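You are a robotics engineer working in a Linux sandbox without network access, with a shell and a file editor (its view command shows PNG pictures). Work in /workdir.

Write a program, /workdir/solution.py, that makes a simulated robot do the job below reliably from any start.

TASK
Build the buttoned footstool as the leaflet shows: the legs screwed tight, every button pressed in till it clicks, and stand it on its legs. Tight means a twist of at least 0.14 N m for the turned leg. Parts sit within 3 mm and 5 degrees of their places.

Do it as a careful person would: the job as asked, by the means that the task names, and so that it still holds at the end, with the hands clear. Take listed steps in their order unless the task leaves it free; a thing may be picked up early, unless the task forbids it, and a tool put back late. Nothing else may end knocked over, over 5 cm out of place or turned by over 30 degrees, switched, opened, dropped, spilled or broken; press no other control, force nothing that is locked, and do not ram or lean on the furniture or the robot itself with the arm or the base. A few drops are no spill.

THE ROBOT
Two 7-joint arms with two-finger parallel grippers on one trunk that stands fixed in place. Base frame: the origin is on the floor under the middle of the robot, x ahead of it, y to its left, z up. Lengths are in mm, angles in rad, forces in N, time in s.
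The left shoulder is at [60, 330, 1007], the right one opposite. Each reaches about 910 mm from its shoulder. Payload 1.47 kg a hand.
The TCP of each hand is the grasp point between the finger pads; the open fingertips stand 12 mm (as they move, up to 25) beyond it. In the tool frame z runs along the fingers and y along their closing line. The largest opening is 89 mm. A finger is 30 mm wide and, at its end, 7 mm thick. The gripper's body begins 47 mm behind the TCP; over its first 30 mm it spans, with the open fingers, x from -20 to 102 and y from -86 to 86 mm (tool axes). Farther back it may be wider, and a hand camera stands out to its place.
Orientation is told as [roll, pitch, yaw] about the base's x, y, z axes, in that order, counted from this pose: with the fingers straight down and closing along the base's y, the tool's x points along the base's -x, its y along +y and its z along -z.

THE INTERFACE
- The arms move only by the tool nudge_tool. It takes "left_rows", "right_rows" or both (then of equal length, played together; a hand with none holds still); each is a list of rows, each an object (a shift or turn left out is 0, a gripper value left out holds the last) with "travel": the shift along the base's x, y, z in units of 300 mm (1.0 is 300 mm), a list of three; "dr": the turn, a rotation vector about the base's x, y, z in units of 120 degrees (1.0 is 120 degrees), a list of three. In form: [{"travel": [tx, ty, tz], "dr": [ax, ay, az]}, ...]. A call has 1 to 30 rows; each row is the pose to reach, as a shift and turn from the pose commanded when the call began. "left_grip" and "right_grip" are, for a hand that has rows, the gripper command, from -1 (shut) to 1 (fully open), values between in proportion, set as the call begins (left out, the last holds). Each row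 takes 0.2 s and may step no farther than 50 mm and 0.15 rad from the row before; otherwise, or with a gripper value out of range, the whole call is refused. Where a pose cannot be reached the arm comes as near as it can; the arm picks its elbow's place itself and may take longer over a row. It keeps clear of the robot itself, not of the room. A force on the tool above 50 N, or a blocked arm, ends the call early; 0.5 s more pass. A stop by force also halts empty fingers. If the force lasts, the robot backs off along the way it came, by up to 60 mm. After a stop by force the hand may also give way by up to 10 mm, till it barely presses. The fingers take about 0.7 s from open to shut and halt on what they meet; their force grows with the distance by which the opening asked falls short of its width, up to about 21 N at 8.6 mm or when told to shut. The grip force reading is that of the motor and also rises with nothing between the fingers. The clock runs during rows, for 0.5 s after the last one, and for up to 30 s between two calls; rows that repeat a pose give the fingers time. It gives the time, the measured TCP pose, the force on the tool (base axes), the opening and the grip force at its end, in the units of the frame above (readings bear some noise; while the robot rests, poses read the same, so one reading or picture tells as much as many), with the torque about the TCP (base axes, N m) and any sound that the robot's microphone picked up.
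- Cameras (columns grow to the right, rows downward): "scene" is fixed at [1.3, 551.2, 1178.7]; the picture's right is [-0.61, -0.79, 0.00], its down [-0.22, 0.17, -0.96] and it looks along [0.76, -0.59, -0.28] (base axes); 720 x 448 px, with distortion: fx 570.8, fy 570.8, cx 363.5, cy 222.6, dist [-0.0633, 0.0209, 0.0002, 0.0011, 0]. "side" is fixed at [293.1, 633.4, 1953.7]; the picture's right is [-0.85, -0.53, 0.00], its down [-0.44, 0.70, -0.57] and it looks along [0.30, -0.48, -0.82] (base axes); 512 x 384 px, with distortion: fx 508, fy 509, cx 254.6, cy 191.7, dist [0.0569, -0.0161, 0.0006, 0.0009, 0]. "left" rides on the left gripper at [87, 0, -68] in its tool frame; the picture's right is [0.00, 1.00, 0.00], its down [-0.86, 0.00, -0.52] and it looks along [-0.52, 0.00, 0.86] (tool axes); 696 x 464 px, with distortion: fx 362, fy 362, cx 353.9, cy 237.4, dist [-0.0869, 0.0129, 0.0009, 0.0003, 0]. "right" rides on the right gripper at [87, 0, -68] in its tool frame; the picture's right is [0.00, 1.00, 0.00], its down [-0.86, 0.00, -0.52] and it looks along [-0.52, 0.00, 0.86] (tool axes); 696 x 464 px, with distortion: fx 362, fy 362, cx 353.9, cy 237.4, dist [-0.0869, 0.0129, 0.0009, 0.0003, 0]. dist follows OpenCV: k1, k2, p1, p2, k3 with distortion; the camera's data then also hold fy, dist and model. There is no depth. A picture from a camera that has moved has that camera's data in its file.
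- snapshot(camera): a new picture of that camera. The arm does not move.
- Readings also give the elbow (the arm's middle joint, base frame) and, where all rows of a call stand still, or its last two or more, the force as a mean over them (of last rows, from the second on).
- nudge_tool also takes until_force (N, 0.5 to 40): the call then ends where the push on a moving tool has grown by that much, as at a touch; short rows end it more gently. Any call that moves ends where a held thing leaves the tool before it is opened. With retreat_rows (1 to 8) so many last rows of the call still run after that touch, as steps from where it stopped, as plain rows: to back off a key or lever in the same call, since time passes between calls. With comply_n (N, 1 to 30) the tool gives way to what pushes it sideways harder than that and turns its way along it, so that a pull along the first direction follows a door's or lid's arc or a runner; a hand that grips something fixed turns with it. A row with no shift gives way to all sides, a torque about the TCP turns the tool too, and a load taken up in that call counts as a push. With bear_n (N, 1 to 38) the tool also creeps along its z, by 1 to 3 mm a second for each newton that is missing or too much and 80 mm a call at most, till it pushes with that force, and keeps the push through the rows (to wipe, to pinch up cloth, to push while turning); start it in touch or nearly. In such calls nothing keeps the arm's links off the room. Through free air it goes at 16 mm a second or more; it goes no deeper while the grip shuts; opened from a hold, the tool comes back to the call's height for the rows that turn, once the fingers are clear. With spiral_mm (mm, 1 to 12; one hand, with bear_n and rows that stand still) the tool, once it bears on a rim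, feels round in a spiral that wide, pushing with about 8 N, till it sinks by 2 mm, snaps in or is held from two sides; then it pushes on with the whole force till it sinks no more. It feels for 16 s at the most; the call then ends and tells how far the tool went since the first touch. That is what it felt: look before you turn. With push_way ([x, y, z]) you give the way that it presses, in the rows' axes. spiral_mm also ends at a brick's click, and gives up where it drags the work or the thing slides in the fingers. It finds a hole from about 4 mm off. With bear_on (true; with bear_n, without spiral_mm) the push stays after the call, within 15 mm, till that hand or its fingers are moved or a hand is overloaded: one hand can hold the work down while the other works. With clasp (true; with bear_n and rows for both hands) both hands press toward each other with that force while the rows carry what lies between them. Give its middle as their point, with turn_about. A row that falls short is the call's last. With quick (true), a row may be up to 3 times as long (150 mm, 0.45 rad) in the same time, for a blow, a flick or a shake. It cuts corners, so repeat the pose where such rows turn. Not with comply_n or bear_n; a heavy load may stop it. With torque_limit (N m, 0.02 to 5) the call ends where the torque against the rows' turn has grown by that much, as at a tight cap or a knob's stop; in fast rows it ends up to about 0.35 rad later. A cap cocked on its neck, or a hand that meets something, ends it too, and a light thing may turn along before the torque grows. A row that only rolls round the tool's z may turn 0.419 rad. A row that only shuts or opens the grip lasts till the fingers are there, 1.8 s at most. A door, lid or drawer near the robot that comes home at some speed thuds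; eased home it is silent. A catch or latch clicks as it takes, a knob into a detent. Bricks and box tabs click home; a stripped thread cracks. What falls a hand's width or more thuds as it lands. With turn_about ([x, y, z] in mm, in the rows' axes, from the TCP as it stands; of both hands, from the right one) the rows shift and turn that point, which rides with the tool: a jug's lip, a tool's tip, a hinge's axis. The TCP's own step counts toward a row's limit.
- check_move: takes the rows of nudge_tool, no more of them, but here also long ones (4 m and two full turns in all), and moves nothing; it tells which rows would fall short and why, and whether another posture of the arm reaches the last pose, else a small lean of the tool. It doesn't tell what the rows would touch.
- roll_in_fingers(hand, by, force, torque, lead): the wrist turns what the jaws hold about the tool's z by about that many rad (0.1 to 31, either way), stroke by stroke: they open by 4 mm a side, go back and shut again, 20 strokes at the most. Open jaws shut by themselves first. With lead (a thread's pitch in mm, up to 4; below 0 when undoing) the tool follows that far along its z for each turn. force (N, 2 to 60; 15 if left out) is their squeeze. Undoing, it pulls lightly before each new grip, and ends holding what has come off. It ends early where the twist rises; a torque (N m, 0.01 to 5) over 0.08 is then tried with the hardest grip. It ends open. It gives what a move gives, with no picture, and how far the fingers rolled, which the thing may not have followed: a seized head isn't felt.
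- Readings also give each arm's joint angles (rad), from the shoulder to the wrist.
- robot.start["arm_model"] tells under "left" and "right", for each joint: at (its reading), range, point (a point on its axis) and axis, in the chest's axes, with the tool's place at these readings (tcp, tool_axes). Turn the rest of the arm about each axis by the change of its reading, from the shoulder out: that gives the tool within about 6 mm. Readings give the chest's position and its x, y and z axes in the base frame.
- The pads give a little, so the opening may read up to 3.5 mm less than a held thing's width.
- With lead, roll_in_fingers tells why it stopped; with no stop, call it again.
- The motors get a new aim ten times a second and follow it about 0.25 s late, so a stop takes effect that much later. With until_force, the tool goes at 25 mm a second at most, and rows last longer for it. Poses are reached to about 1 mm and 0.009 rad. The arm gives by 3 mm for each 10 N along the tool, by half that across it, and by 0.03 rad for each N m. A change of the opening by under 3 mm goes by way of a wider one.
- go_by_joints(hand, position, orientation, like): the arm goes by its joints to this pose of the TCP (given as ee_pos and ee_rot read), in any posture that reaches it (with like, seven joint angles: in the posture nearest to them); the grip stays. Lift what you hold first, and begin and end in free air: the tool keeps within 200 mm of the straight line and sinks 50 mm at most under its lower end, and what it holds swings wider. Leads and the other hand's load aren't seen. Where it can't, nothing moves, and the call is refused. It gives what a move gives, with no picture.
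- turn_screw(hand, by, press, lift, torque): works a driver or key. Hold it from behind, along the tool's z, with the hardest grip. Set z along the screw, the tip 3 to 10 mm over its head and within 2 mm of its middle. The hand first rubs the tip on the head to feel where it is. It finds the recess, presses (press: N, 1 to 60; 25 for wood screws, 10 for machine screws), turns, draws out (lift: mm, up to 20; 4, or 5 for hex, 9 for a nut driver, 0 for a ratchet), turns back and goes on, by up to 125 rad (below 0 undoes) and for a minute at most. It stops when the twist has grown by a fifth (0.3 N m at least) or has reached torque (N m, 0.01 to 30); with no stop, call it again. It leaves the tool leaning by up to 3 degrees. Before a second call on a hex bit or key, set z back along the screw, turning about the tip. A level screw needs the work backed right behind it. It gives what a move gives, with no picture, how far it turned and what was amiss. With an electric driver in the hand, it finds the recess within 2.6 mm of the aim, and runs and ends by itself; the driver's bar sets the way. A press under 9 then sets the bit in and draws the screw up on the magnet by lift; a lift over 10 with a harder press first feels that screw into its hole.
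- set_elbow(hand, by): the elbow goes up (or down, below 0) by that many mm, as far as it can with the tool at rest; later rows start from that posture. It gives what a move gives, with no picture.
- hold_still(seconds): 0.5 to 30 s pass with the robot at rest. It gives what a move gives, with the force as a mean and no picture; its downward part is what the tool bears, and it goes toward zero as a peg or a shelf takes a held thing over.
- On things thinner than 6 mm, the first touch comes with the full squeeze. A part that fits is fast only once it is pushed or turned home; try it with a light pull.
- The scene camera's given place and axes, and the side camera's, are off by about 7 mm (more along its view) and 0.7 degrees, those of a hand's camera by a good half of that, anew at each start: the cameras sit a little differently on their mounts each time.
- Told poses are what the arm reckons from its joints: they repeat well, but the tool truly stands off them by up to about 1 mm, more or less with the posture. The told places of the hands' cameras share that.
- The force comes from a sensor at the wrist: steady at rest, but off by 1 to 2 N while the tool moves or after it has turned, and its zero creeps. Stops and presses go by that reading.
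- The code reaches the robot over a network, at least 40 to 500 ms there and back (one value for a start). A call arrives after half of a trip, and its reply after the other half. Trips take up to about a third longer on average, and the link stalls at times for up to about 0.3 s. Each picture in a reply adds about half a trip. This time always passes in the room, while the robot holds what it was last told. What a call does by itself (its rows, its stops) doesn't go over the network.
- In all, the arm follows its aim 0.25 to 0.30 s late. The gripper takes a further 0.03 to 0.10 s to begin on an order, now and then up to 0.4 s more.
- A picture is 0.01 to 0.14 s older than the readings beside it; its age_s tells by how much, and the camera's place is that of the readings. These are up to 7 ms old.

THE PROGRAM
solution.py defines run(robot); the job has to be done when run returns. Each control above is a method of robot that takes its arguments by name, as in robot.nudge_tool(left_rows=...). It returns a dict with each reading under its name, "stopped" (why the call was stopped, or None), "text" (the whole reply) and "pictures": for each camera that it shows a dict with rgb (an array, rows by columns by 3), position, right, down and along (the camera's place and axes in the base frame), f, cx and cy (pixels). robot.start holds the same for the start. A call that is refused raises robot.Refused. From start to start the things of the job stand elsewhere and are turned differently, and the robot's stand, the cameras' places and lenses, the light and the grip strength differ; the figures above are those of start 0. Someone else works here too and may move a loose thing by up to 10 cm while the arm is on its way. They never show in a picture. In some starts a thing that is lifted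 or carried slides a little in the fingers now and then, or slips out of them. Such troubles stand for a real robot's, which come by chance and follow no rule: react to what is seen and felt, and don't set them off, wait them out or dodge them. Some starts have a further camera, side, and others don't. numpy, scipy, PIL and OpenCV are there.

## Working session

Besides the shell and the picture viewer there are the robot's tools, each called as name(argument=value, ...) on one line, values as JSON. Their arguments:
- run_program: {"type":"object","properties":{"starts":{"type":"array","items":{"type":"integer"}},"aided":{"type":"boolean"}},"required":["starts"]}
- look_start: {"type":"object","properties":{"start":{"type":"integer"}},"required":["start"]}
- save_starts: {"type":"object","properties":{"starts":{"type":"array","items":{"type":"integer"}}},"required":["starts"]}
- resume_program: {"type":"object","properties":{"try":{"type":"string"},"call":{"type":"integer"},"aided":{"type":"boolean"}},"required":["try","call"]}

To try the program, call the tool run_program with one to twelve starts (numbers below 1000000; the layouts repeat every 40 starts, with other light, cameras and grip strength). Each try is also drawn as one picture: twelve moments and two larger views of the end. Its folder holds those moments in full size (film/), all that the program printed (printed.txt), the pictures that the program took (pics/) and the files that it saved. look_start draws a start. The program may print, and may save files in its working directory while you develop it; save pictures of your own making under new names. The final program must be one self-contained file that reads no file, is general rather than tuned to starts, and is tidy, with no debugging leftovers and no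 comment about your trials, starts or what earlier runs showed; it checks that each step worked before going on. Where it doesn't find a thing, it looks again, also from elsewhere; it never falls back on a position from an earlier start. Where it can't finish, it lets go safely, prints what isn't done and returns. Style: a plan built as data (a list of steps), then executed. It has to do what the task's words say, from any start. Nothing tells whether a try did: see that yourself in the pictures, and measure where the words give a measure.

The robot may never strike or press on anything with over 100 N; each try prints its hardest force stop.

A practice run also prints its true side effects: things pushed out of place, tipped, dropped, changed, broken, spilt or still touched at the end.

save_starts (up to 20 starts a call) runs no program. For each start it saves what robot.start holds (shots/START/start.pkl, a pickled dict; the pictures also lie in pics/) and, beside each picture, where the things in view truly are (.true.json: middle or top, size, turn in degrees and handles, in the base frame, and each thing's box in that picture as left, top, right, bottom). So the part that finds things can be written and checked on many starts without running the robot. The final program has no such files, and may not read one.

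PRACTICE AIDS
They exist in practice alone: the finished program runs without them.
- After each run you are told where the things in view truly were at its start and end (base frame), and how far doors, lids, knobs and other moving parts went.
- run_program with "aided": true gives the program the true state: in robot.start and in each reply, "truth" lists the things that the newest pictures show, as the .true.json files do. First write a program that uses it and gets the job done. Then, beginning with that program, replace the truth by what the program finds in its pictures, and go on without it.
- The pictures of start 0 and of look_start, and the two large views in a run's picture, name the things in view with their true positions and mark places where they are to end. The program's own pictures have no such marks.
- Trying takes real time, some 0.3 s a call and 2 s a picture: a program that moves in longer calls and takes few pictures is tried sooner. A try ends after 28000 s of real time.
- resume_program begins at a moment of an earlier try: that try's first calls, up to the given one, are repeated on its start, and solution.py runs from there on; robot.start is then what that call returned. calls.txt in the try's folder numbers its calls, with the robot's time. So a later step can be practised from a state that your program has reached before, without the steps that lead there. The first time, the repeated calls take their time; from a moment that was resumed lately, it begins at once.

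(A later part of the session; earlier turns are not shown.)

```bash
cd /workdir; grep -h -o '{"name": "grey job board"[^}]*}' shots/3/pics/*.true.json shots/4/pics/*.true.json; mkdir -p dev; cat > dev/lib0.py <<'EOF'
import numpy as np, cv2, pickle, json
from scipy.spatial.transform import Rotation as Rot
R0 = np.diag([-1.0, 1.0, -1.0])
def rpy(r=0, p=0, y=0):
    return Rot.from_euler('xyz', [r, p, y], degrees=True).as_matrix() @ R0
def rv(axis, deg):
    a = np.array(axis, float)
    return Rot.from_rotvec(a / np.linalg.norm(a) * np.radians(deg)).as_matrix()
class Bot:
    def __init__(s, robot):
        s.r = robot; s.last = robot.start; s.cmd = {}
        s.n = 0
        for h in ('left', 'right'): s.cmd[h] = s.pose(h)
    def pose(s, h):
        return np.array(s.last[h + '_ee_pos'], float), Rot.from_euler('xyz', s.last[h + '_ee_rot']).as_matrix() @ R0
    def say(s, tag, hands=('left', 'right')):
        o = s.last
        for h in hands:
            print(tag, h, 't', o['t'], 'pos', o[h + '_ee_pos'], 'rot', o[h + '_ee_rot'], 'F', o[h + '_force'], 'T', o[h + '_wrist_torque'], 'w', o[h + '_width'], 'g', o[h + '_grip_force'], 'stop', o['stopped'])
        known = ('left_', 'right_', 't:', 'chest', 'pictures', 'truth')
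        ex = [l for l in o['text'].split('\n') if not l.startswith(known)]
        if ex: print('    ', ' | '.join(ex)[:700])
    def rows(s, h, poses):
        p0, Q0 = s.cmd[h]
        return [{'travel': ((p - p0) / 300).tolist(), 'dr': (Rot.from_matrix(Q @ Q0.T).as_rotvec() / np.radians(120)).tolist()} for p, Q in poses]
    def play(s, paths, grips=None, **kw):
        n = len(next(iter(paths.values())))
        for i in range(0, n, 30):
            a = dict(kw)
            for h, P in paths.items():
                a[h + '_rows'] = s.rows(h, P[i:i + 30])
                if grips and h in grips and i == 0: a[h + '_grip'] = grips[h]
            s.last = s.r.nudge_tool(**a)
            for h, P in paths.items():
                s.cmd[h] = P[i:i + 30][-1]
                if s.last['stopped'] or kw: s.cmd[h] = s.pose(h)
            if s.last['stopped']: break
        return s.last
    def move(s, goals, step=40, turn=0.12, grips=None, hold=0, **kw):
        n = 1
        G = {}
        for h, (p, Q) in goals.items():
            p0, Q0 = s.cmd[h]
            p = p0 if p is None else np.array(p, float); Q = Q0 if Q is None else Q
            w = Rot.from_matrix(Q @ Q0.T).as_rotvec()
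            G[h] = (p0, Q0, p, w)
            n = max(n, int(np.ceil(np.linalg.norm(p - p0) / step)), int(np.ceil(np.linalg.norm(w) / turn)))
        paths = {h: [(p0 + (p - p0) * min(k, n) / n, Rot.from_rotvec(w * min(k, n) / n).as_matrix() @ Q0) for k in range(1, n + 1 + hold)] for h, (p0, Q0, p, w) in G.items()}
        return s.play(paths, grips, **kw)
    def go(s, h, p=None, Q=None, grip=None, **kw):
        return s.move({h: (p, Q)}, grips=None if grip is None else {h: grip}, **kw)
    def by(s, h, d, **kw):
        return s.go(h, s.cmd[h][0] + np.array(d, float), **kw)
    def grip(s, h, g, hold=4):
        return s.go(h, grip=g, hold=hold)
    def snap(s, cam, name):
        o = s.r.snapshot(camera=cam)
        pic = o['pictures'][cam]
        pickle.dump({'pic': pic, 'truth': o.get('truth'), 'read': {k: v for k, v in s.last.items() if k not in ('pictures',)}}, open(name + '.pkl', 'wb'))
        cv2.imwrite(name + '.png', pic['rgb'][:, :, ::-1])
        s.truth = o.get('truth')
        return pic
def W(mm): return mm / 89 * 2 - 1
CAM_P = np.array([87, 0, -68.]); CAM_A = np.array([-0.518, 0, 0.855])
def view(target, dist, Q):
    return np.array(target, float) - Q @ (CAM_P + CAM_A * dist)
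EOF
cat > dev/e1.py <<'EOF'
def run(robot):
    b = Bot(robot)
    print(robot.start.get('truth'))
    print([a for a in dir(robot) if not a.startswith('_')])
    Q = rpy(0, -25, 0)
    o = b.go('left', view([1000, 100, 880], 330, Q), Q); print(o['text']); print(o.keys(), o['pictures'].keys())
    b.snap('left', 'leaf1')
    b.go('left', view([1000, 200, 880], 260, Q), Q); b.say('a')
    b.snap('left', 'leaf2')
    b.snap('side', 'side1')
    Q = rpy(0, 0, 0)
    b.go('left', view([742, 25, 800], 260, Q), Q); b.say('a')
    b.snap('left', 'frame1')
    b.go('left', view([755, 285, 800], 260, Q), Q); b.say('a')
    b.snap('left', 'pad1')
    b.go('left', view([582, 150, 810], 170, Q), Q); b.say('a')
    b.snap('left', 'but1')
    b.go('right', view([700, -220, 820], 250, Q), Q); b.say('a')
    b.snap('right', 'leg1')
    Q = rpy(0, -50, 0)
    b.go('left', [480, 285, 900], Q); b.say('a')
    b.go('left', [500, 285, 830], Q); b.say('a')
    b.snap('left', 'pad2')
    b.go('right', [480, -220, 950], Q); b.say('a')
    b.go('right', [500, -220, 830], Q); b.say('a')
    b.snap('right', 'leg2')
EOF
cat dev/lib0.py dev/e1.py > solution.py
```

```text
{"name": "grey job board", "centre": [717.0, -19.0, 779.0], "size": [710.0, 340.0, 39.0], "yaw": -90.0, "tilt": 0, "foot_top_z": [760.0, 799.0], "box": [-18, 214, 520, 400]}
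{"name": "grey job board", "centre": [717.0, -19.0, 779.0], "size": [710.0, 340.0, 39.0], "yaw": -90.0, "tilt": 0, "foot_top_z": [760.0, 799.0], "box": [243, 251, 726, 422]}
{"name": "grey job board", "centre": [717.0, -19.0, 779.0], "size": [710.0, 340.0, 39.0], "yaw": -90.0, "tilt": 0, "foot_top_z": [760.0, 799.0], "box": [186, 224, 440, 383]}
{"name": "grey job board", "centre": [717.0, -19.0, 779.0], "size": [710.0, 340.0, 39.0], "yaw": -90.0, "tilt": 0, "foot_top_z": [760.0, 799.0], "box": [155, 151, 312, 307]}
{"name": "grey job board", "centre": [715.0, 29.0, 779.0], "size": [710.0, 340.0, 39.0], "yaw": -90.0, "tilt": 0, "foot_top_z": [760.0, 799.0], "box": [31, 249, 551, 407]}
{"name": "grey job board", "centre": [715.0, 29.0, 779.0], "size": [710.0, 340.0, 39.0], "yaw": -90.0, "tilt": 0, "foot_top_z": [760.0, 799.0], "box": [231, 227, 726, 407]}
{"name": "grey job board", "centre": [715.0, 29.0, 779.0], "size": [710.0, 340.0, 39.0], "yaw": -90.0, "tilt": 0, "foot_top_z": [760.0, 799.0], "box": [108, 208, 533, 456]}
{"name": "grey job board", "centre": [715.0, 29.0, 779.0], "size": [710.0, 340.0, 39.0], "yaw": -90.0, "tilt": 0, "foot_top_z": [760.0, 799.0], "box": [144, 148, 325, 315]}
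```

run_program(starts=[0], aided=true)

```text
start 0: the program ran to its end; ended at 26 s after 19 calls; force stops 0; side effects: none; picture: runs/003_start0/film.png
truly, at the start (base frame, mm): footstool frame middle [742.0, 25.0, 789.0], turned -91.0 degrees; stool pad middle [755.0, 285.0, 799.0], turned -1.0 degrees; turned leg middle [658.0, -259.0, 824.0], turned -91.0 degrees; turned leg middle [659.0, -184.0, 824.0], turned -91.0 degrees; turned leg middle [743.0, -260.0, 824.0], turned -91.0 degrees; turned leg middle [744.0, -185.0, 824.0], turned -91.0 degrees; covered button middle [582.0, 194.0, 794.0], turned -91.0 degrees; covered button middle [581.0, 138.0, 794.0], turned -91.0 degrees; covered button middle [581.0, 82.0, 794.0], turned -91.0 degrees; covered button middle [580.0, 26.0, 794.0], turned -91.0 degrees; covered button middle [579.0, -30.0, 794.0], turned -91.0 degrees; covered button middle [578.0, -86.0, 794.0], turned -91.0 degrees; covered button middle [578.0, -142.0, 794.0], turned -91.0 degrees
truly, at the end (base frame, mm): footstool frame middle [742.0, 25.0, 789.0], turned -91.0 degrees; stool pad middle [755.0, 285.0, 799.0], turned -1.0 degrees; turned leg middle [658.0, -259.0, 824.0], turned -91.0 degrees; turned leg middle [659.0, -184.0, 824.0], turned -91.0 degrees; turned leg middle [743.0, -260.0, 824.0], turned -91.0 degrees; turned leg middle [744.0, -185.0, 824.0], turned -91.0 degrees; covered button middle [582.0, 194.0, 794.0], turned -91.0 degrees; covered button middle [581.0, 138.0, 794.0], turned -91.0 degrees; covered button middle [581.0, 82.0, 794.0], turned -91.0 degrees; covered button middle [580.0, 26.0, 794.0], turned -91.0 degrees; covered button middle [579.0, -30.0, 794.0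], turned -91.0 degrees; covered button middle [578.0, -86.0, 794.0], turned -91.0 degrees; covered button middle [578.0, -142.0, 794.0], turned -91.0 degrees; grey job board middle [722.0, 25.0, 779.0], turned -91.0 degrees
t 8.0 pos [411.6, -211.0, 1070.7] rot [0.0, 0.0, 0.002] F [0.1, 0.0, 0.0] T [-0.01, 0.02, -0.01] w 88.8 g 0.0 stop None
     left joints allow a turn about the tool's z of: [0.524, -5.934]
a left t 10.6 pos [625.7, 221.4, 981.4] rot [-0.003, 0.031, -0.002] F [-0.2, -0.3, -0.4] T [0.03, -0.02, 0.0] w 88.8 g 0.1 stop None
a right t 10.6 pos [411.6, -211.1, 1070.8] rot [0.002, 0.0, 0.002] F [0.0, 0.0, 0.1] T [0.0, -0.01, 0.0] w 88.8 g 0.0 stop None
     left joints allow a turn about the tool's z of: [0.0, -6.283]
a left t 12.7 pos [499.9, 87.1, 915.0] rot [0.0, 0.029, 0.001] F [0.1, -0.2, -0.2] T [0.04, 0.01, 0.0] w 88.8 g 0.0 stop None
a right t 12.7 pos [411.6, -210.9, 1070.8] rot [0.0, 0.0, 0.002] F [0.0, 0.4, 0.1] T [-0.06, 0.0, -0.01] w 88.8 g 0.1 stop None
     left joints allow a turn about the tool's z of: [0.349, -6.283]
a left t 16.0 pos [500.0, 86.7, 914.9] rot [-0.002, 0.032, 0.0] F [0.3, 0.0, -0.2] T [0.01, 0.05, 0.0] w 88.8 g 0.0 stop None
a right t 16.0 pos [657.0, -219.9, 966.9] rot [0.0, -0.002, 0.002] F [-0.1, -0.1, -0.1] T [0.01, -0.02, 0.0] w 88.8 g 0.1 stop None
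     right joints allow a turn about the tool's z of: [6.283, 0.0]
a left t 19.1 pos [398.7, 221.8, 926.8] rot [-0.003, -0.843, 0.003] F [0.0, -0.2, -0.5] T [0.0, -0.06, 0.03] w 88.8 g 0.2 stop None
a right t 19.1 pos [657.4, -219.7, 966.4] rot [0.0, 0.0, 0.002] F [-0.2, 0.0, 0.2] T [-0.01, -0.03, 0.0] w 88.8 g 0.0 stop None
     left joints allow a turn about the tool's z of: [1.571, -2.793]
a left t 20.6 pos [419.7, 221.2, 857.6] rot [-0.003, -0.843, 0.003] F [-0.1, -0.3, -0.2] T [0.01, -0.02, 0.06] w 88.8 g 0.0 stop None
a right t 20.6 pos [657.5, -219.9, 966.5] rot [0.0, -0.002, 0.002] F [-0.1, 0.0, 0.2] T [-0.01, -0.01, 0.0] w 88.8 g 0.0 stop None
     left joints allow a turn about the tool's z of: [3.491, -5.061]
a left t 23.5 pos [419.5, 221.2, 857.6] rot [-0.003, -0.843, 0.003] F [-0.2, 0.0, -0.3] T [-0.03, -0.05, 0.01] w 88.8 g 0.0 stop None
a right t 23.5 pos [479.3, -219.4, 950.9] rot [0.0, -0.871, 0.003] F [-0.1, 0.1, -0.1] T [-0.03, 0.0, -0.05] w 88.8 g 0.0 stop None
     right joints allow a turn about the tool's z of: [4.363, -3.316]
a left t 25.9 pos [419.5, 221.3, 857.6] rot [-0.003, -0.843, 0.003] F [-0.1, -0.2, -0.4] T [0.0, -0.05, 0.04] w 88.8 g 0.0 stop None
a right t 25.9 pos [500.1, -220.7, 830.0] rot [0.0, -0.871, 0.003] F [-0.1, -0.1, -0.2] T [0.0, -0.01, -0.02] w 88.8 g 0.1 stop None
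     right joints allow a turn about the tool's z of: [3.316, -2.618]
```

```bash
cd /workdir; ls runs/003_start0 runs/003_start0/pics; cut -c1-600 runs/003_start0/printed.txt | head -40; cat runs/003_start0/calls.txt | cut -c1-200
```

```text
runs/003_start0:
but1.pkl
but1.png
calls.txt
film
film.png
frame1.pkl
frame1.png
leaf1.pkl
leaf1.png
leaf2.pkl
leaf2.png
leg1.pkl
leg1.png
leg2.pkl
leg2.png
pad1.pkl
pad1.png
pad2.pkl
pad2.png
pics
printed.txt
side1.pkl
side1.png
solution.py

runs/003_start0/pics:
000_left.json
000_left.png
000_right.json
000_right.png
000_scene.json
000_scene.png
000_side.json
000_side.png
002_left.json
002_left.png
005_left.json
005_left.png
006_side.json
006_side.png
008_left.json
008_left.png
011_left.json
011_left.png
013_left.json
013_left.png
016_right.json
016_right.png
019_left.json
019_left.png
023_right.json
023_right.png
[{'name': 'footstool frame', 'centre': [742.0, 25.0, 789.0], 'size': [280.0, 200.0, 40.0], 'yaw': -91.0, 'tilt': 180, 'foot_top_z': [769.0, 809.0]}, {'name': 'stool pad', 'centre': [755.0, 285.0, 799.0], 'size': [242.0, 162.0, 36.0], 'yaw': -1.0, 'tilt': 0, 'foot_top_z': [781.0, 817.0]}, {'name': 'turned leg', 'centre': [658.0, -259.0, 824.0], 'size': [36.0, 36.0, 105.0], 'yaw': -91.0, 'tilt': 180, 'foot_top_z': [772.0, 877.0]}, {'name': 'turned leg', 'centre': [659.0, -184.0, 824.0], 'size': [36.0, 36.0, 105.0], 'yaw': -91.0, 'tilt': 180, 'foot_top_z': [772.0, 877.0]}, {'name': 'turned leg', 
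['Refused', 'start']
t: 3.5
left_ee_pos: [793.6, 103.1, 1040.0]
left_ee_rot: [-0.002, -0.402, 0.0]
left_force: [-0.1, -0.1, -0.1]
left_wrist_torque: [0.0, -0.02, 0.03]
left_width: 88.8
left_grip_force: 0.0
left_joint angles: [0.403, 1.054, -0.347, 0.367, 0.195, 1.353, -2.861]
left_elbow: [324.0, 237.0, 1109.2]
left hand out of reach, approached as far as the arm can: row 12 (row 12: the arm is stretched; short by 41.0 mm and 0.035 rad)
right_ee_pos: [411.6, -210.9, 1070.9]
right_ee_rot: [0.002, -0.002, 0.002]
right_force: [-0.1, -0.1, 0.1]
right_wrist_torque: [0.01, -0.02, -0.01]
right_width: 88.8
right_grip_force: 0.1
right_joint angles: [0.501, -0.37, -0.143, 2.108, -0.052, 1.4, -2.766]
right_elbow: [13.0, -364.1, 1299.0]
left joints allow a turn about the tool's z of: [0.175, -5.934]
chest position: [0.0, 0.0, 1006.9]
chest axes: [[1.0, 0.0, 0.0], [0.0, 1.0, 0.0], [0.0, 0.0, 1.0]]
dict_keys(['stopped', 'text', 't', 'left_ee_pos', 'left_ee_rot', 'left_force', 'left_wrist_torque', 'left_width', 'left_grip_force', 'left_joint angles', 'left_elbow', 'left hand out of reach, approached as far as the arm can', 'right_ee_pos', 'right_ee_rot', 'right_force', 'right_wrist_torque', 'right_width', 'right_grip_force', 'right_joint angles', 'right_elbow', "left joints allow a turn about the tool's z of", 'chest position', 'chest axes', 'truth', 'pictures']) dict_keys([])
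a left t 5.1 pos [810.8, 137.1, 1026.9] rot [-0.002, -0.403, 0.0] F [-0.2, 0.0, -0.2] T [-0.01, -0.03, 0.01] w 88.8 g 0.0 stop None
a right t 5.1 pos [411.7, -210.8, 1070.8] rot [0.0, 0.0, 0.002] F [0.1, 0.0, 0.2] T [-0.01, 0.01, 0.0] w 88.8 g 0.0 stop None
     left hand out of reach, approached as far as the arm can: row 2 (row 2: the arm is stretched; short by 21.0 mm and 0.0 rad) | left joints allow a turn about the tool's z of: [0.175, -5.934]
a left t 8.0 pos [612.9, -38.7, 982.0] rot [-0.003, 0.028, 0.002] F [0.1, -0.2, -0.1] T [0.05, 0.03, -0.01] w 88.8 g 0.0 stop None
a right t 8.0 pos [411.6, -211.0, 1070.7] rot [0.0, 0.0, 0.002] F [0.1, 0.0, 0.0] T [-0.01, 0.02, -0.01] w 88.8 g 0.0 stop None
     left joints allow a turn about the tool's z of: [0.524, -5.934]
a left t 10.6 pos [625.7, 221.4, 981.4] rot [-0.003, 0.031, -0.002] F [-0.2, -0.3, -0.4] T [0.03, -0.02, 0.0] w 88.8 g 0.1 stop None
a right t 10.6 pos [411.6, -211.1, 1070.8] rot [0.002, 0.0, 0.002] F [0.0, 0.0, 0.1] T [0.0, -0.01, 0.0] w 88.8 g 0.0 stop None
     left joints allow a turn about the tool's z of: [0.0, -6.283]
a left t 12.7 pos [499.9, 87.1, 915.0] rot [0.0, 0.029, 0.001] F [0.1, -0.2, -0.2] T [0.04, 0.01, 0.0] w 88.8 g 0.0 stop None
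a right t 12.7 pos [411.6, -210.9, 1070.8] rot [0.0, 0.0, 0.002] F [0.0, 0.4, 0.1] T [-0.06, 0.0, -0.01] w 88.8 g 0.1 stop None
     left joints allow a turn about the tool's z of: [0.349, -6.283]
a left t 16.0 pos [500.0, 86.7, 914.9] rot [-0.002, 0.032, 0.0] F [0.3, 0.0, -0.2] T [0.01, 0.05, 0.0] w 88.8 g 0.0 stop None
a right t 16.0 pos [657.0, -219.9, 966.9] rot [0.0, -0.002, 0.002] F [-0.1, -0.1, -0.1] T [0.01, -0.02, 0.0] w 88.8 g 0.1 stop None
     right joints allow a turn about the tool's z of: [6.283, 0.0]
a left t 19.1 pos [398.7, 221.8, 926.8] rot [-0.003, -0.843, 0.003] F [0.0, -0.2, -0.5] T [0.0, -0.06, 0.03] w 88.8 g 0.2 stop None
1 3.5 s nudge_tool
2 3.7 s snapshot
3 5.1 s nudge_tool
4 5.3 s snapshot
5 5.7 s snapshot
6 8.0 s nudge_tool
7 8.2 s snapshot
8 10.6 s nudge_tool
9 10.8 s snapshot
10 12.7 s nudge_tool
11 12.9 s snapshot
12 16.0 s nudge_tool
13 16.2 s snapshot
14 19.1 s nudge_tool
15 20.6 s nudge_tool
16 20.8 s snapshot
17 23.5 s nudge_tool
18 25.9 s nudge_tool
19 26.1 s snapshot
```

```bash
cd /workdir; cat > dev/mont.py <<'EOF'
import sys,cv2,numpy as np
# usage: mont.py out cols scale rot files...
out,cols,sc,rot=sys.argv[1],int(sys.argv[2]),float(sys.argv[3]),int(sys.argv[4])
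ims=[cv2.imread(f) for f in sys.argv[5:]]
if rot: ims=[i[::-1,::-1] if i.shape[1]==696 else i for i in ims]
h=max(i.shape[0] for i in ims); w=max(i.shape[1] for i in ims)
ims=[cv2.resize(cv2.copyMakeBorder(i,0,h-i.shape[0],0,w-i.shape[1],0),None,fx=sc,fy=sc,interpolation=cv2.INTER_CUBIC if sc>1 else cv2.INTER_AREA) for i in ims]
while len(ims)%cols: ims.append(ims[0]*0)
cv2.imwrite(out,np.vstack([np.hstack(ims[r:r+cols]) for r in range(0,len(ims),cols)]))
EOF
R=runs/003_start0; python3 dev/mont.py my/a.png 1 2 1 $R/leaf1.png $R/leaf2.png; python3 dev/mont.py my/b.png 2 1.3 1 $R/{frame1,pad1,but1,leg1,pad2,leg2}.png
```

```text
(no output)
```

View /workdir/my/a.png

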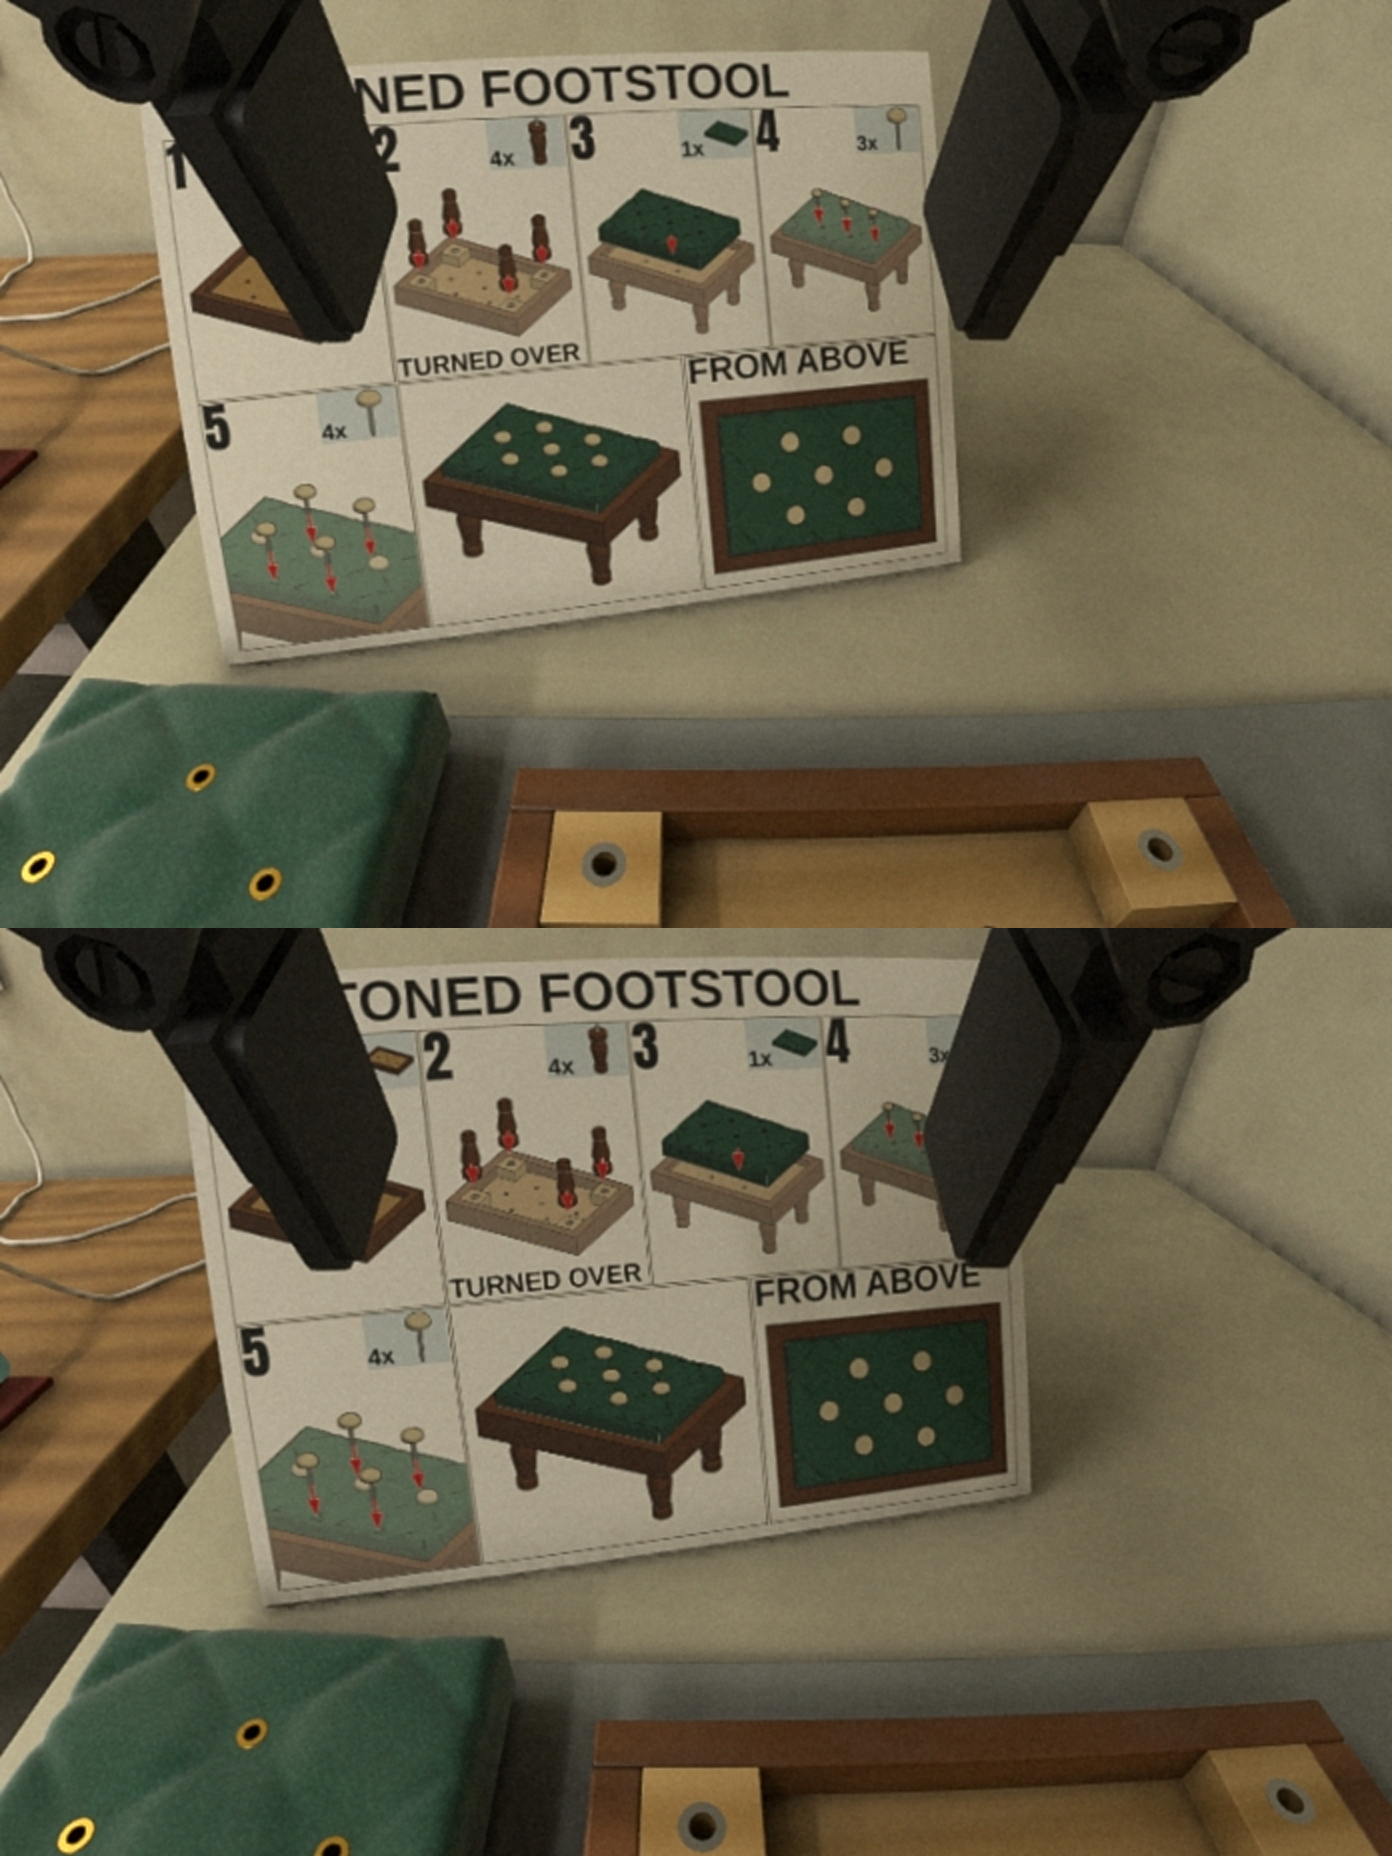

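View /workdir/my/b.png

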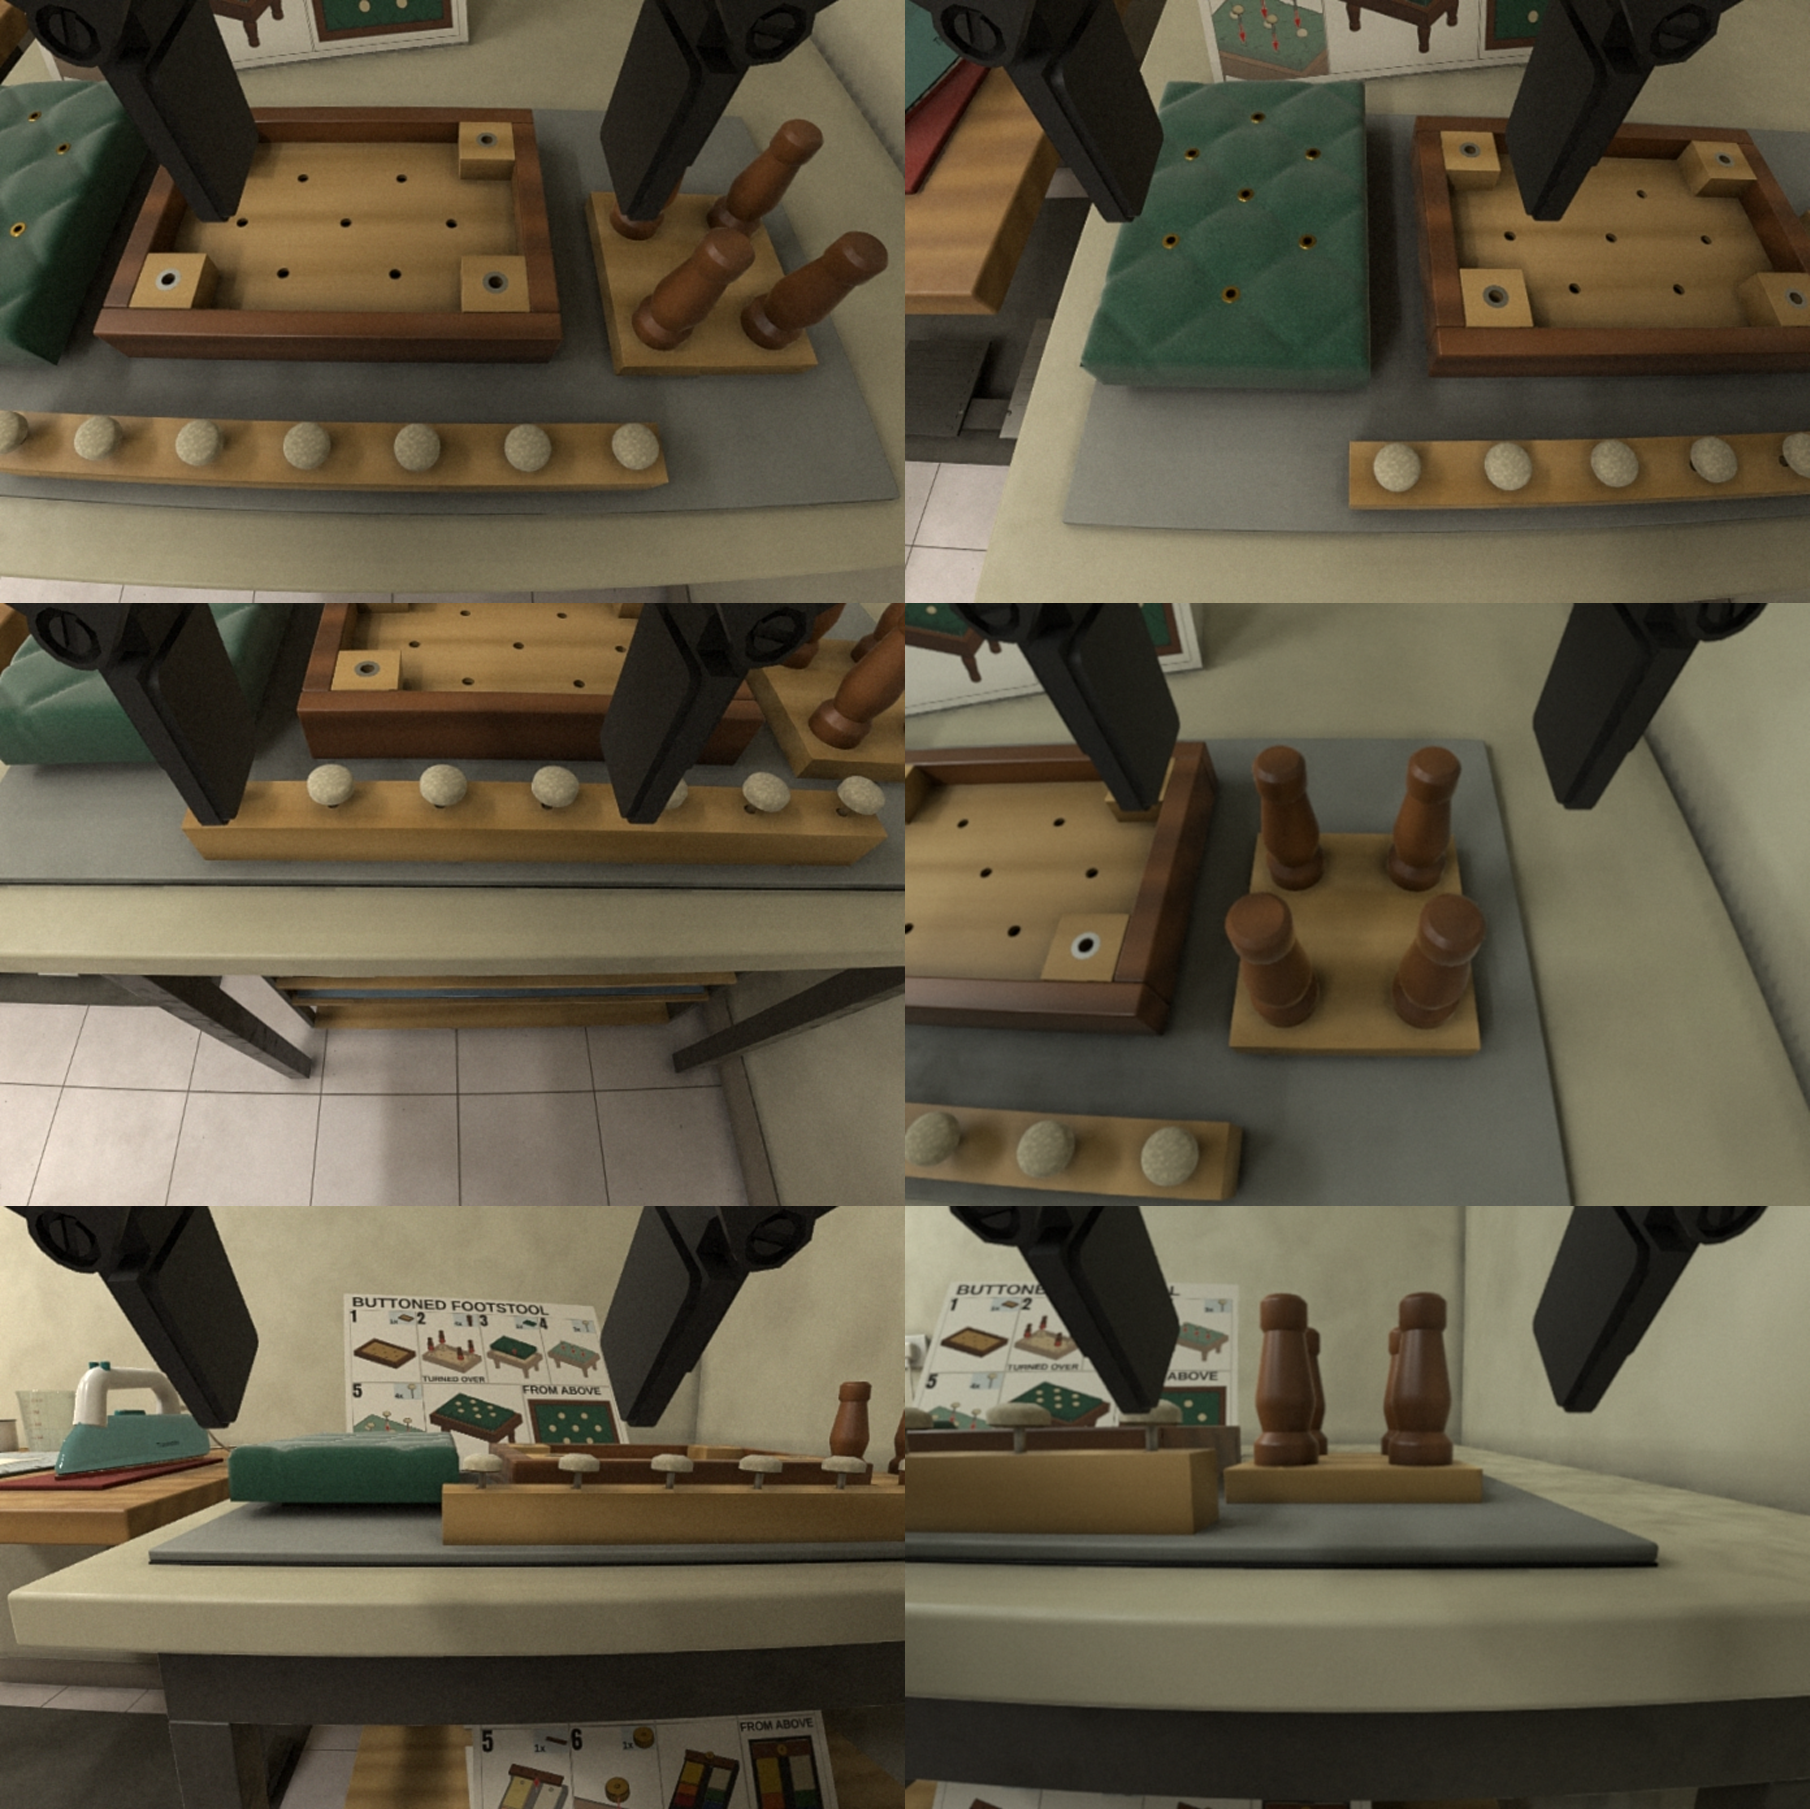

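```bash
cd /workdir; cat > dev/geo.py <<'EOF'
import numpy as np, cv2, pickle
def load(f): 
    d=pickle.load(open(f,'rb')); return d['pic']
def K(p): return np.array([[p['f'],0,p['cx']],[0,p.get('fy',p['f']),p['cy']],[0,0,1.]])
def Rc(p): return np.array([p['right'],p['down'],p['along']])
def proj(p,X):
    X=(np.atleast_2d(X)-p['position'])@Rc(p).T
    x=X[:,0]/X[:,2];y=X[:,1]/X[:,2];k1,k2,p1,p2,k3=p['dist'];r=x*x+y*y;g=1+k1*r+k2*r*r+k3*r**3
    return np.c_[p['f']*(x*g+2*p1*x*y+p2*(r+2*x*x))+p['cx'],p['fy']*(y*g+p1*(r+2*y*y)+2*p2*x*y)+p['cy']]
def ray(p,uv):
    n=cv2.undistortPointsIter(np.array(uv,float).reshape(-1,1,2),K(p),np.array(p['dist']),None,None,(3,50,1e-9)).reshape(-1,2)
    return np.c_[n,np.ones(len(n))]@Rc(p)
def onz(p,uv,z,ax=2):
    d=ray(p,uv); return p['position']+d*((z-p['position'][ax])/d[:,ax])[:,None]
def ortho(p,x0,x1,y0,y1,z,s=2,grid=20):
    xs=np.arange(x1,x0,-1/s);ys=np.arange(y1,y0,-1/s)
    Y,X=np.meshgrid(ys,xs)
    uv=proj(p,np.c_[X.ravel(),Y.ravel(),np.full(X.size,z)]).reshape(*X.shape,2).astype(np.float32)
    im=cv2.remap(np.ascontiguousarray(p['rgb'][:,:,::-1]),uv[...,0],uv[...,1],cv2.INTER_CUBIC)
    if grid:
        for x in range(int(np.ceil(x0/grid))*grid,int(x1),grid):
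            r=int((x1-x)*s); cv2.line(im,(0,r),(8,r),(0,255,255)); cv2.putText(im,str(x),(10,r+4),0,.35,(0,255,255))
        for y in range(int(np.ceil(y0/grid))*grid,int(y1),grid):
            c=int((y1-y)*s); cv2.line(im,(c,0),(c,8),(0,255,255)); cv2.putText(im,str(y),(c-12,20),0,.35,(0,255,255))
            for x in range(int(np.ceil(x0/grid))*grid,int(x1),grid): cv2.circle(im,(c,int((x1-x)*s)),0,(0,255,255))
    return im
EOF
python3 - <<'EOF'
import sys; sys.path.insert(0,'dev')
from geo import *
np.set_printoptions(precision=1,suppress=True)
R='runs/003_start0/'
def uv(x,y,ox=0,oy=0): return [695-(x-ox)/1.3,463-(y-oy)/1.3]
p=load(R+'frame1.pkl')
print('inserts',onz(p,[uv(168,280),uv(495,283),uv(486,140)],809))
print('corners',onz(p,[uv(94,335),uv(563,341),uv(532,110),uv(131,308),uv(529,312),uv(512,123),uv(462,257)],809))
for z in (783,787): print('holes',onz(p,[uv(242,222),uv(345,223),uv(451,224),uv(302,178),uv(401,178),uv(283,273),uv(395,274)],z))
p=load(R+'pad1.pkl')
print('eyelets',onz(p,[uv(*a,905) for a in [(1258,118),(1245,194),(1231,294),(1191,154),(1313,154),(1170,241),(1307,241)]],813))
p=load(R+'leg2.pkl')
print('leg',onz(p,[uv(*a,905,1206) for a in [(1422,1293),(1399,1302),(1447,1302),(1399,1322),(1447,1322),(1402,1329),(1443,1329),(1394,1402),(1449,1402),(1401,1431),(1442,1431),(1391,1441),(1452,1441),(1391,1462),(1452,1462)]],658,0))
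print('but',onz(p,[uv(*a,905,1206) for a in [(1020,1402),(987,1413),(1053,1413),(987,1424),(1053,1424),(1014,1440),(1026,1440),(1020,1453)]],578,0))
d=pickle.load(open('shots/0/start.pkl','rb'))
a=ortho(d['pictures']['side'],400,1300,-650,650,760,.7,100)
d=pickle.load(open('shots/3/start.pkl','rb'))
b=ortho(d['pictures']['side'],400,1300,-650,650,760,.7,100)
cv2.imwrite('my/a.png',np.hstack([a,b]))
EOF
```

```text
inserts [[674.3 130.6 809. ]
 [672.8 -71.2 809. ]
 [795.3 -71.4 809. ]]
corners [[ 636.3  166.   809. ]
 [ 634.8 -107.9  809. ]
 [ 829.5 -108.9  809. ]
 [ 654.5  148.5  809. ]
 [ 653.2  -90.1  809. ]
 [ 814.2  -92.1  809. ]
 [ 691.5  -51.7  809. ]]
holes [[739.5 107.  783. ]
 [738.2  30.8 783. ]
 [737.4 -45.7 783. ]
 [782.1  69.1 783. ]
 [781.7  -7.6 783. ]
 [695.6  68.7 783. ]
 [695.   -7.7 783. ]]
holes [[736.3 104.8 787. ]
 [735.1  29.7 787. ]
 [734.3 -45.6 787. ]
 [778.3  67.5 787. ]
 [777.9  -8.1 787. ]
 [693.1  67.1 787. ]
 [692.6  -8.1 787. ]]
eyelets [[827.5 289.4 813. ]
 [752.3 290.4 813. ]
 [675.6 290.  813. ]
 [790.2 333.8 813. ]
 [789.3 246.3 813. ]
 [713.9 333.8 813. ]
 [713.7 247.1 813. ]]
leg [[ 658.  -260.9  879. ]
 [ 658.  -248.5  874.2]
 [ 658.  -274.7  874.4]
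 [ 658.  -248.6  863.5]
 [ 658.  -274.9  863.8]
 [ 658.  -250.2  859.8]
 [ 658.  -272.7  860. ]
 [ 658.  -246.3  820.4]
 [ 658.  -277.   820.6]
 [ 658.  -250.4  804.4]
 [ 658.  -273.5  804.5]
 [ 658.  -244.9  798.8]
 [ 658.  -279.3  799. ]
 [ 658.  -245.1  787. ]
 [ 658.  -279.7  787.1]]
but [[ 578.   -88.5  817.9]
 [ 578.   -73.3  813.8]
 [ 578.  -102.5  813.2]
 [ 578.   -72.9  809.3]
 [ 578.  -102.1  808.8]
 [ 578.   -84.4  802.6]
 [ 578.   -89.7  802.5]
 [ 578.   -86.5  797.3]]
```

View /workdir/my/a.png

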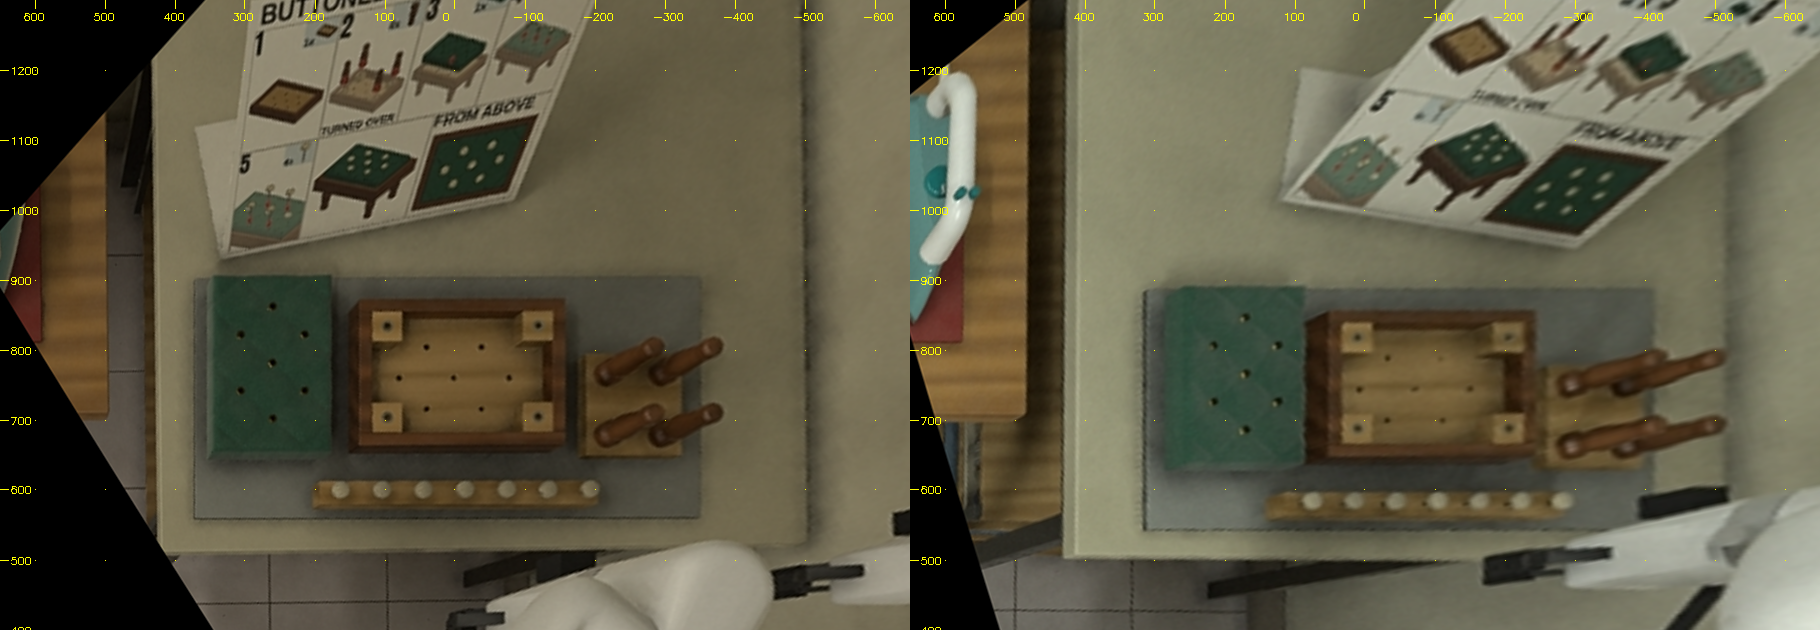

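```bash
cd /workdir; python3 - <<'EOF'
s=open('dev/lib0.py').read()
s=s.replace("if s.last['stopped'] or kw: s.cmd[h] = s.pose(h)","if s.last['stopped'] or kw or 'out of reach' in s.last['text']: s.cmd[h] = s.pose(h)")
s=s.replace("known = ('left_', 'right_', 't:', 'chest', 'pictures', 'truth')","known = ('left_', 'right_', 't:', 'chest', 'pictures', 'truth', 'left joints allow', 'right joints allow')")
s=s.replace("        o = s.last\n        for h in hands:","        o = s.last\n        if isinstance(hands, str): hands = [hands]\n        for h in hands:")
s=s.replace("'stop', o['stopped'])","'q', np.round(o[h + '_joint angles'], 1).tolist(), o['stopped'] or '')")
s+='''
L, R = 'left', 'right'
def truth(b, names=None, cam='side', name='tr'):
    b.snap(cam, name)
    for t in b.truth or []:
        if names is None or any(n in t['name'] for n in names): print('   TRUE', t['name'], t['centre'], t['yaw'], t['tilt'], t['foot_top_z'], {k: v for k, v in t.items() if k not in ('name', 'centre', 'yaw', 'tilt', 'foot_top_z', 'size')} or '')
    return b.truth
'''
open('dev/lib0.py','w').write(s)
EOF
cat > dev/e2.py <<'EOF'
def run(robot):
    b = Bot(robot)
    Q = rpy(0, 0, -90)
    b.go(R, [659, -184.4, 930], Q, grip=W(50)); b.say('above', R)
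    b.go(R, [659, -184.4, 867], step=20); b.say('down', R)
    b.snap(R, 'a0')
    b.grip(R, -1); b.say('grip', R)
    b.by(R, [0, 0, 25], step=8)
    b.by(R, [0, 0, 30], hold=3); b.say('lift', R)
    b.snap(R, 'a1')
    b.go(R, [677.7, -77.2, 922]); b.say('over', R)
    b.go(L, [560, 0, 860], rpy(0, -40, -25))
    b.go(R, [677.7, -77.2, 910]); b.say('over', R)
    b.snap(L, 'a2')
    truth(b, ['leg', 'frame'])
    b.by(R, [0, 0, -20], step=2, until_force=4); b.say('touch', R)
    b.snap(L, 'a3')
    truth(b, ['leg', 'frame'])
    b.go(R, hold=4, bear_n=6, spiral_mm=4); b.say('spiral', R)
    b.snap(L, 'a4')
    b.go(L, [520, 40, 860], rpy(0, -40, -25))
    for i in range(4):
        b.last = robot.roll_in_fingers(hand=R, by=6.3 if i == 0 else 25, force=20, torque=0.25, lead=1.25); b.cmd[R] = b.pose(R); b.say('roll', R)
        truth(b, ['leg', 'frame'], L, 'b%d' % i)
        if 'twist' in b.last['text'] and i > 0: break
EOF
cat dev/lib0.py dev/e2.py > solution.py
```

```text
(no output)
```

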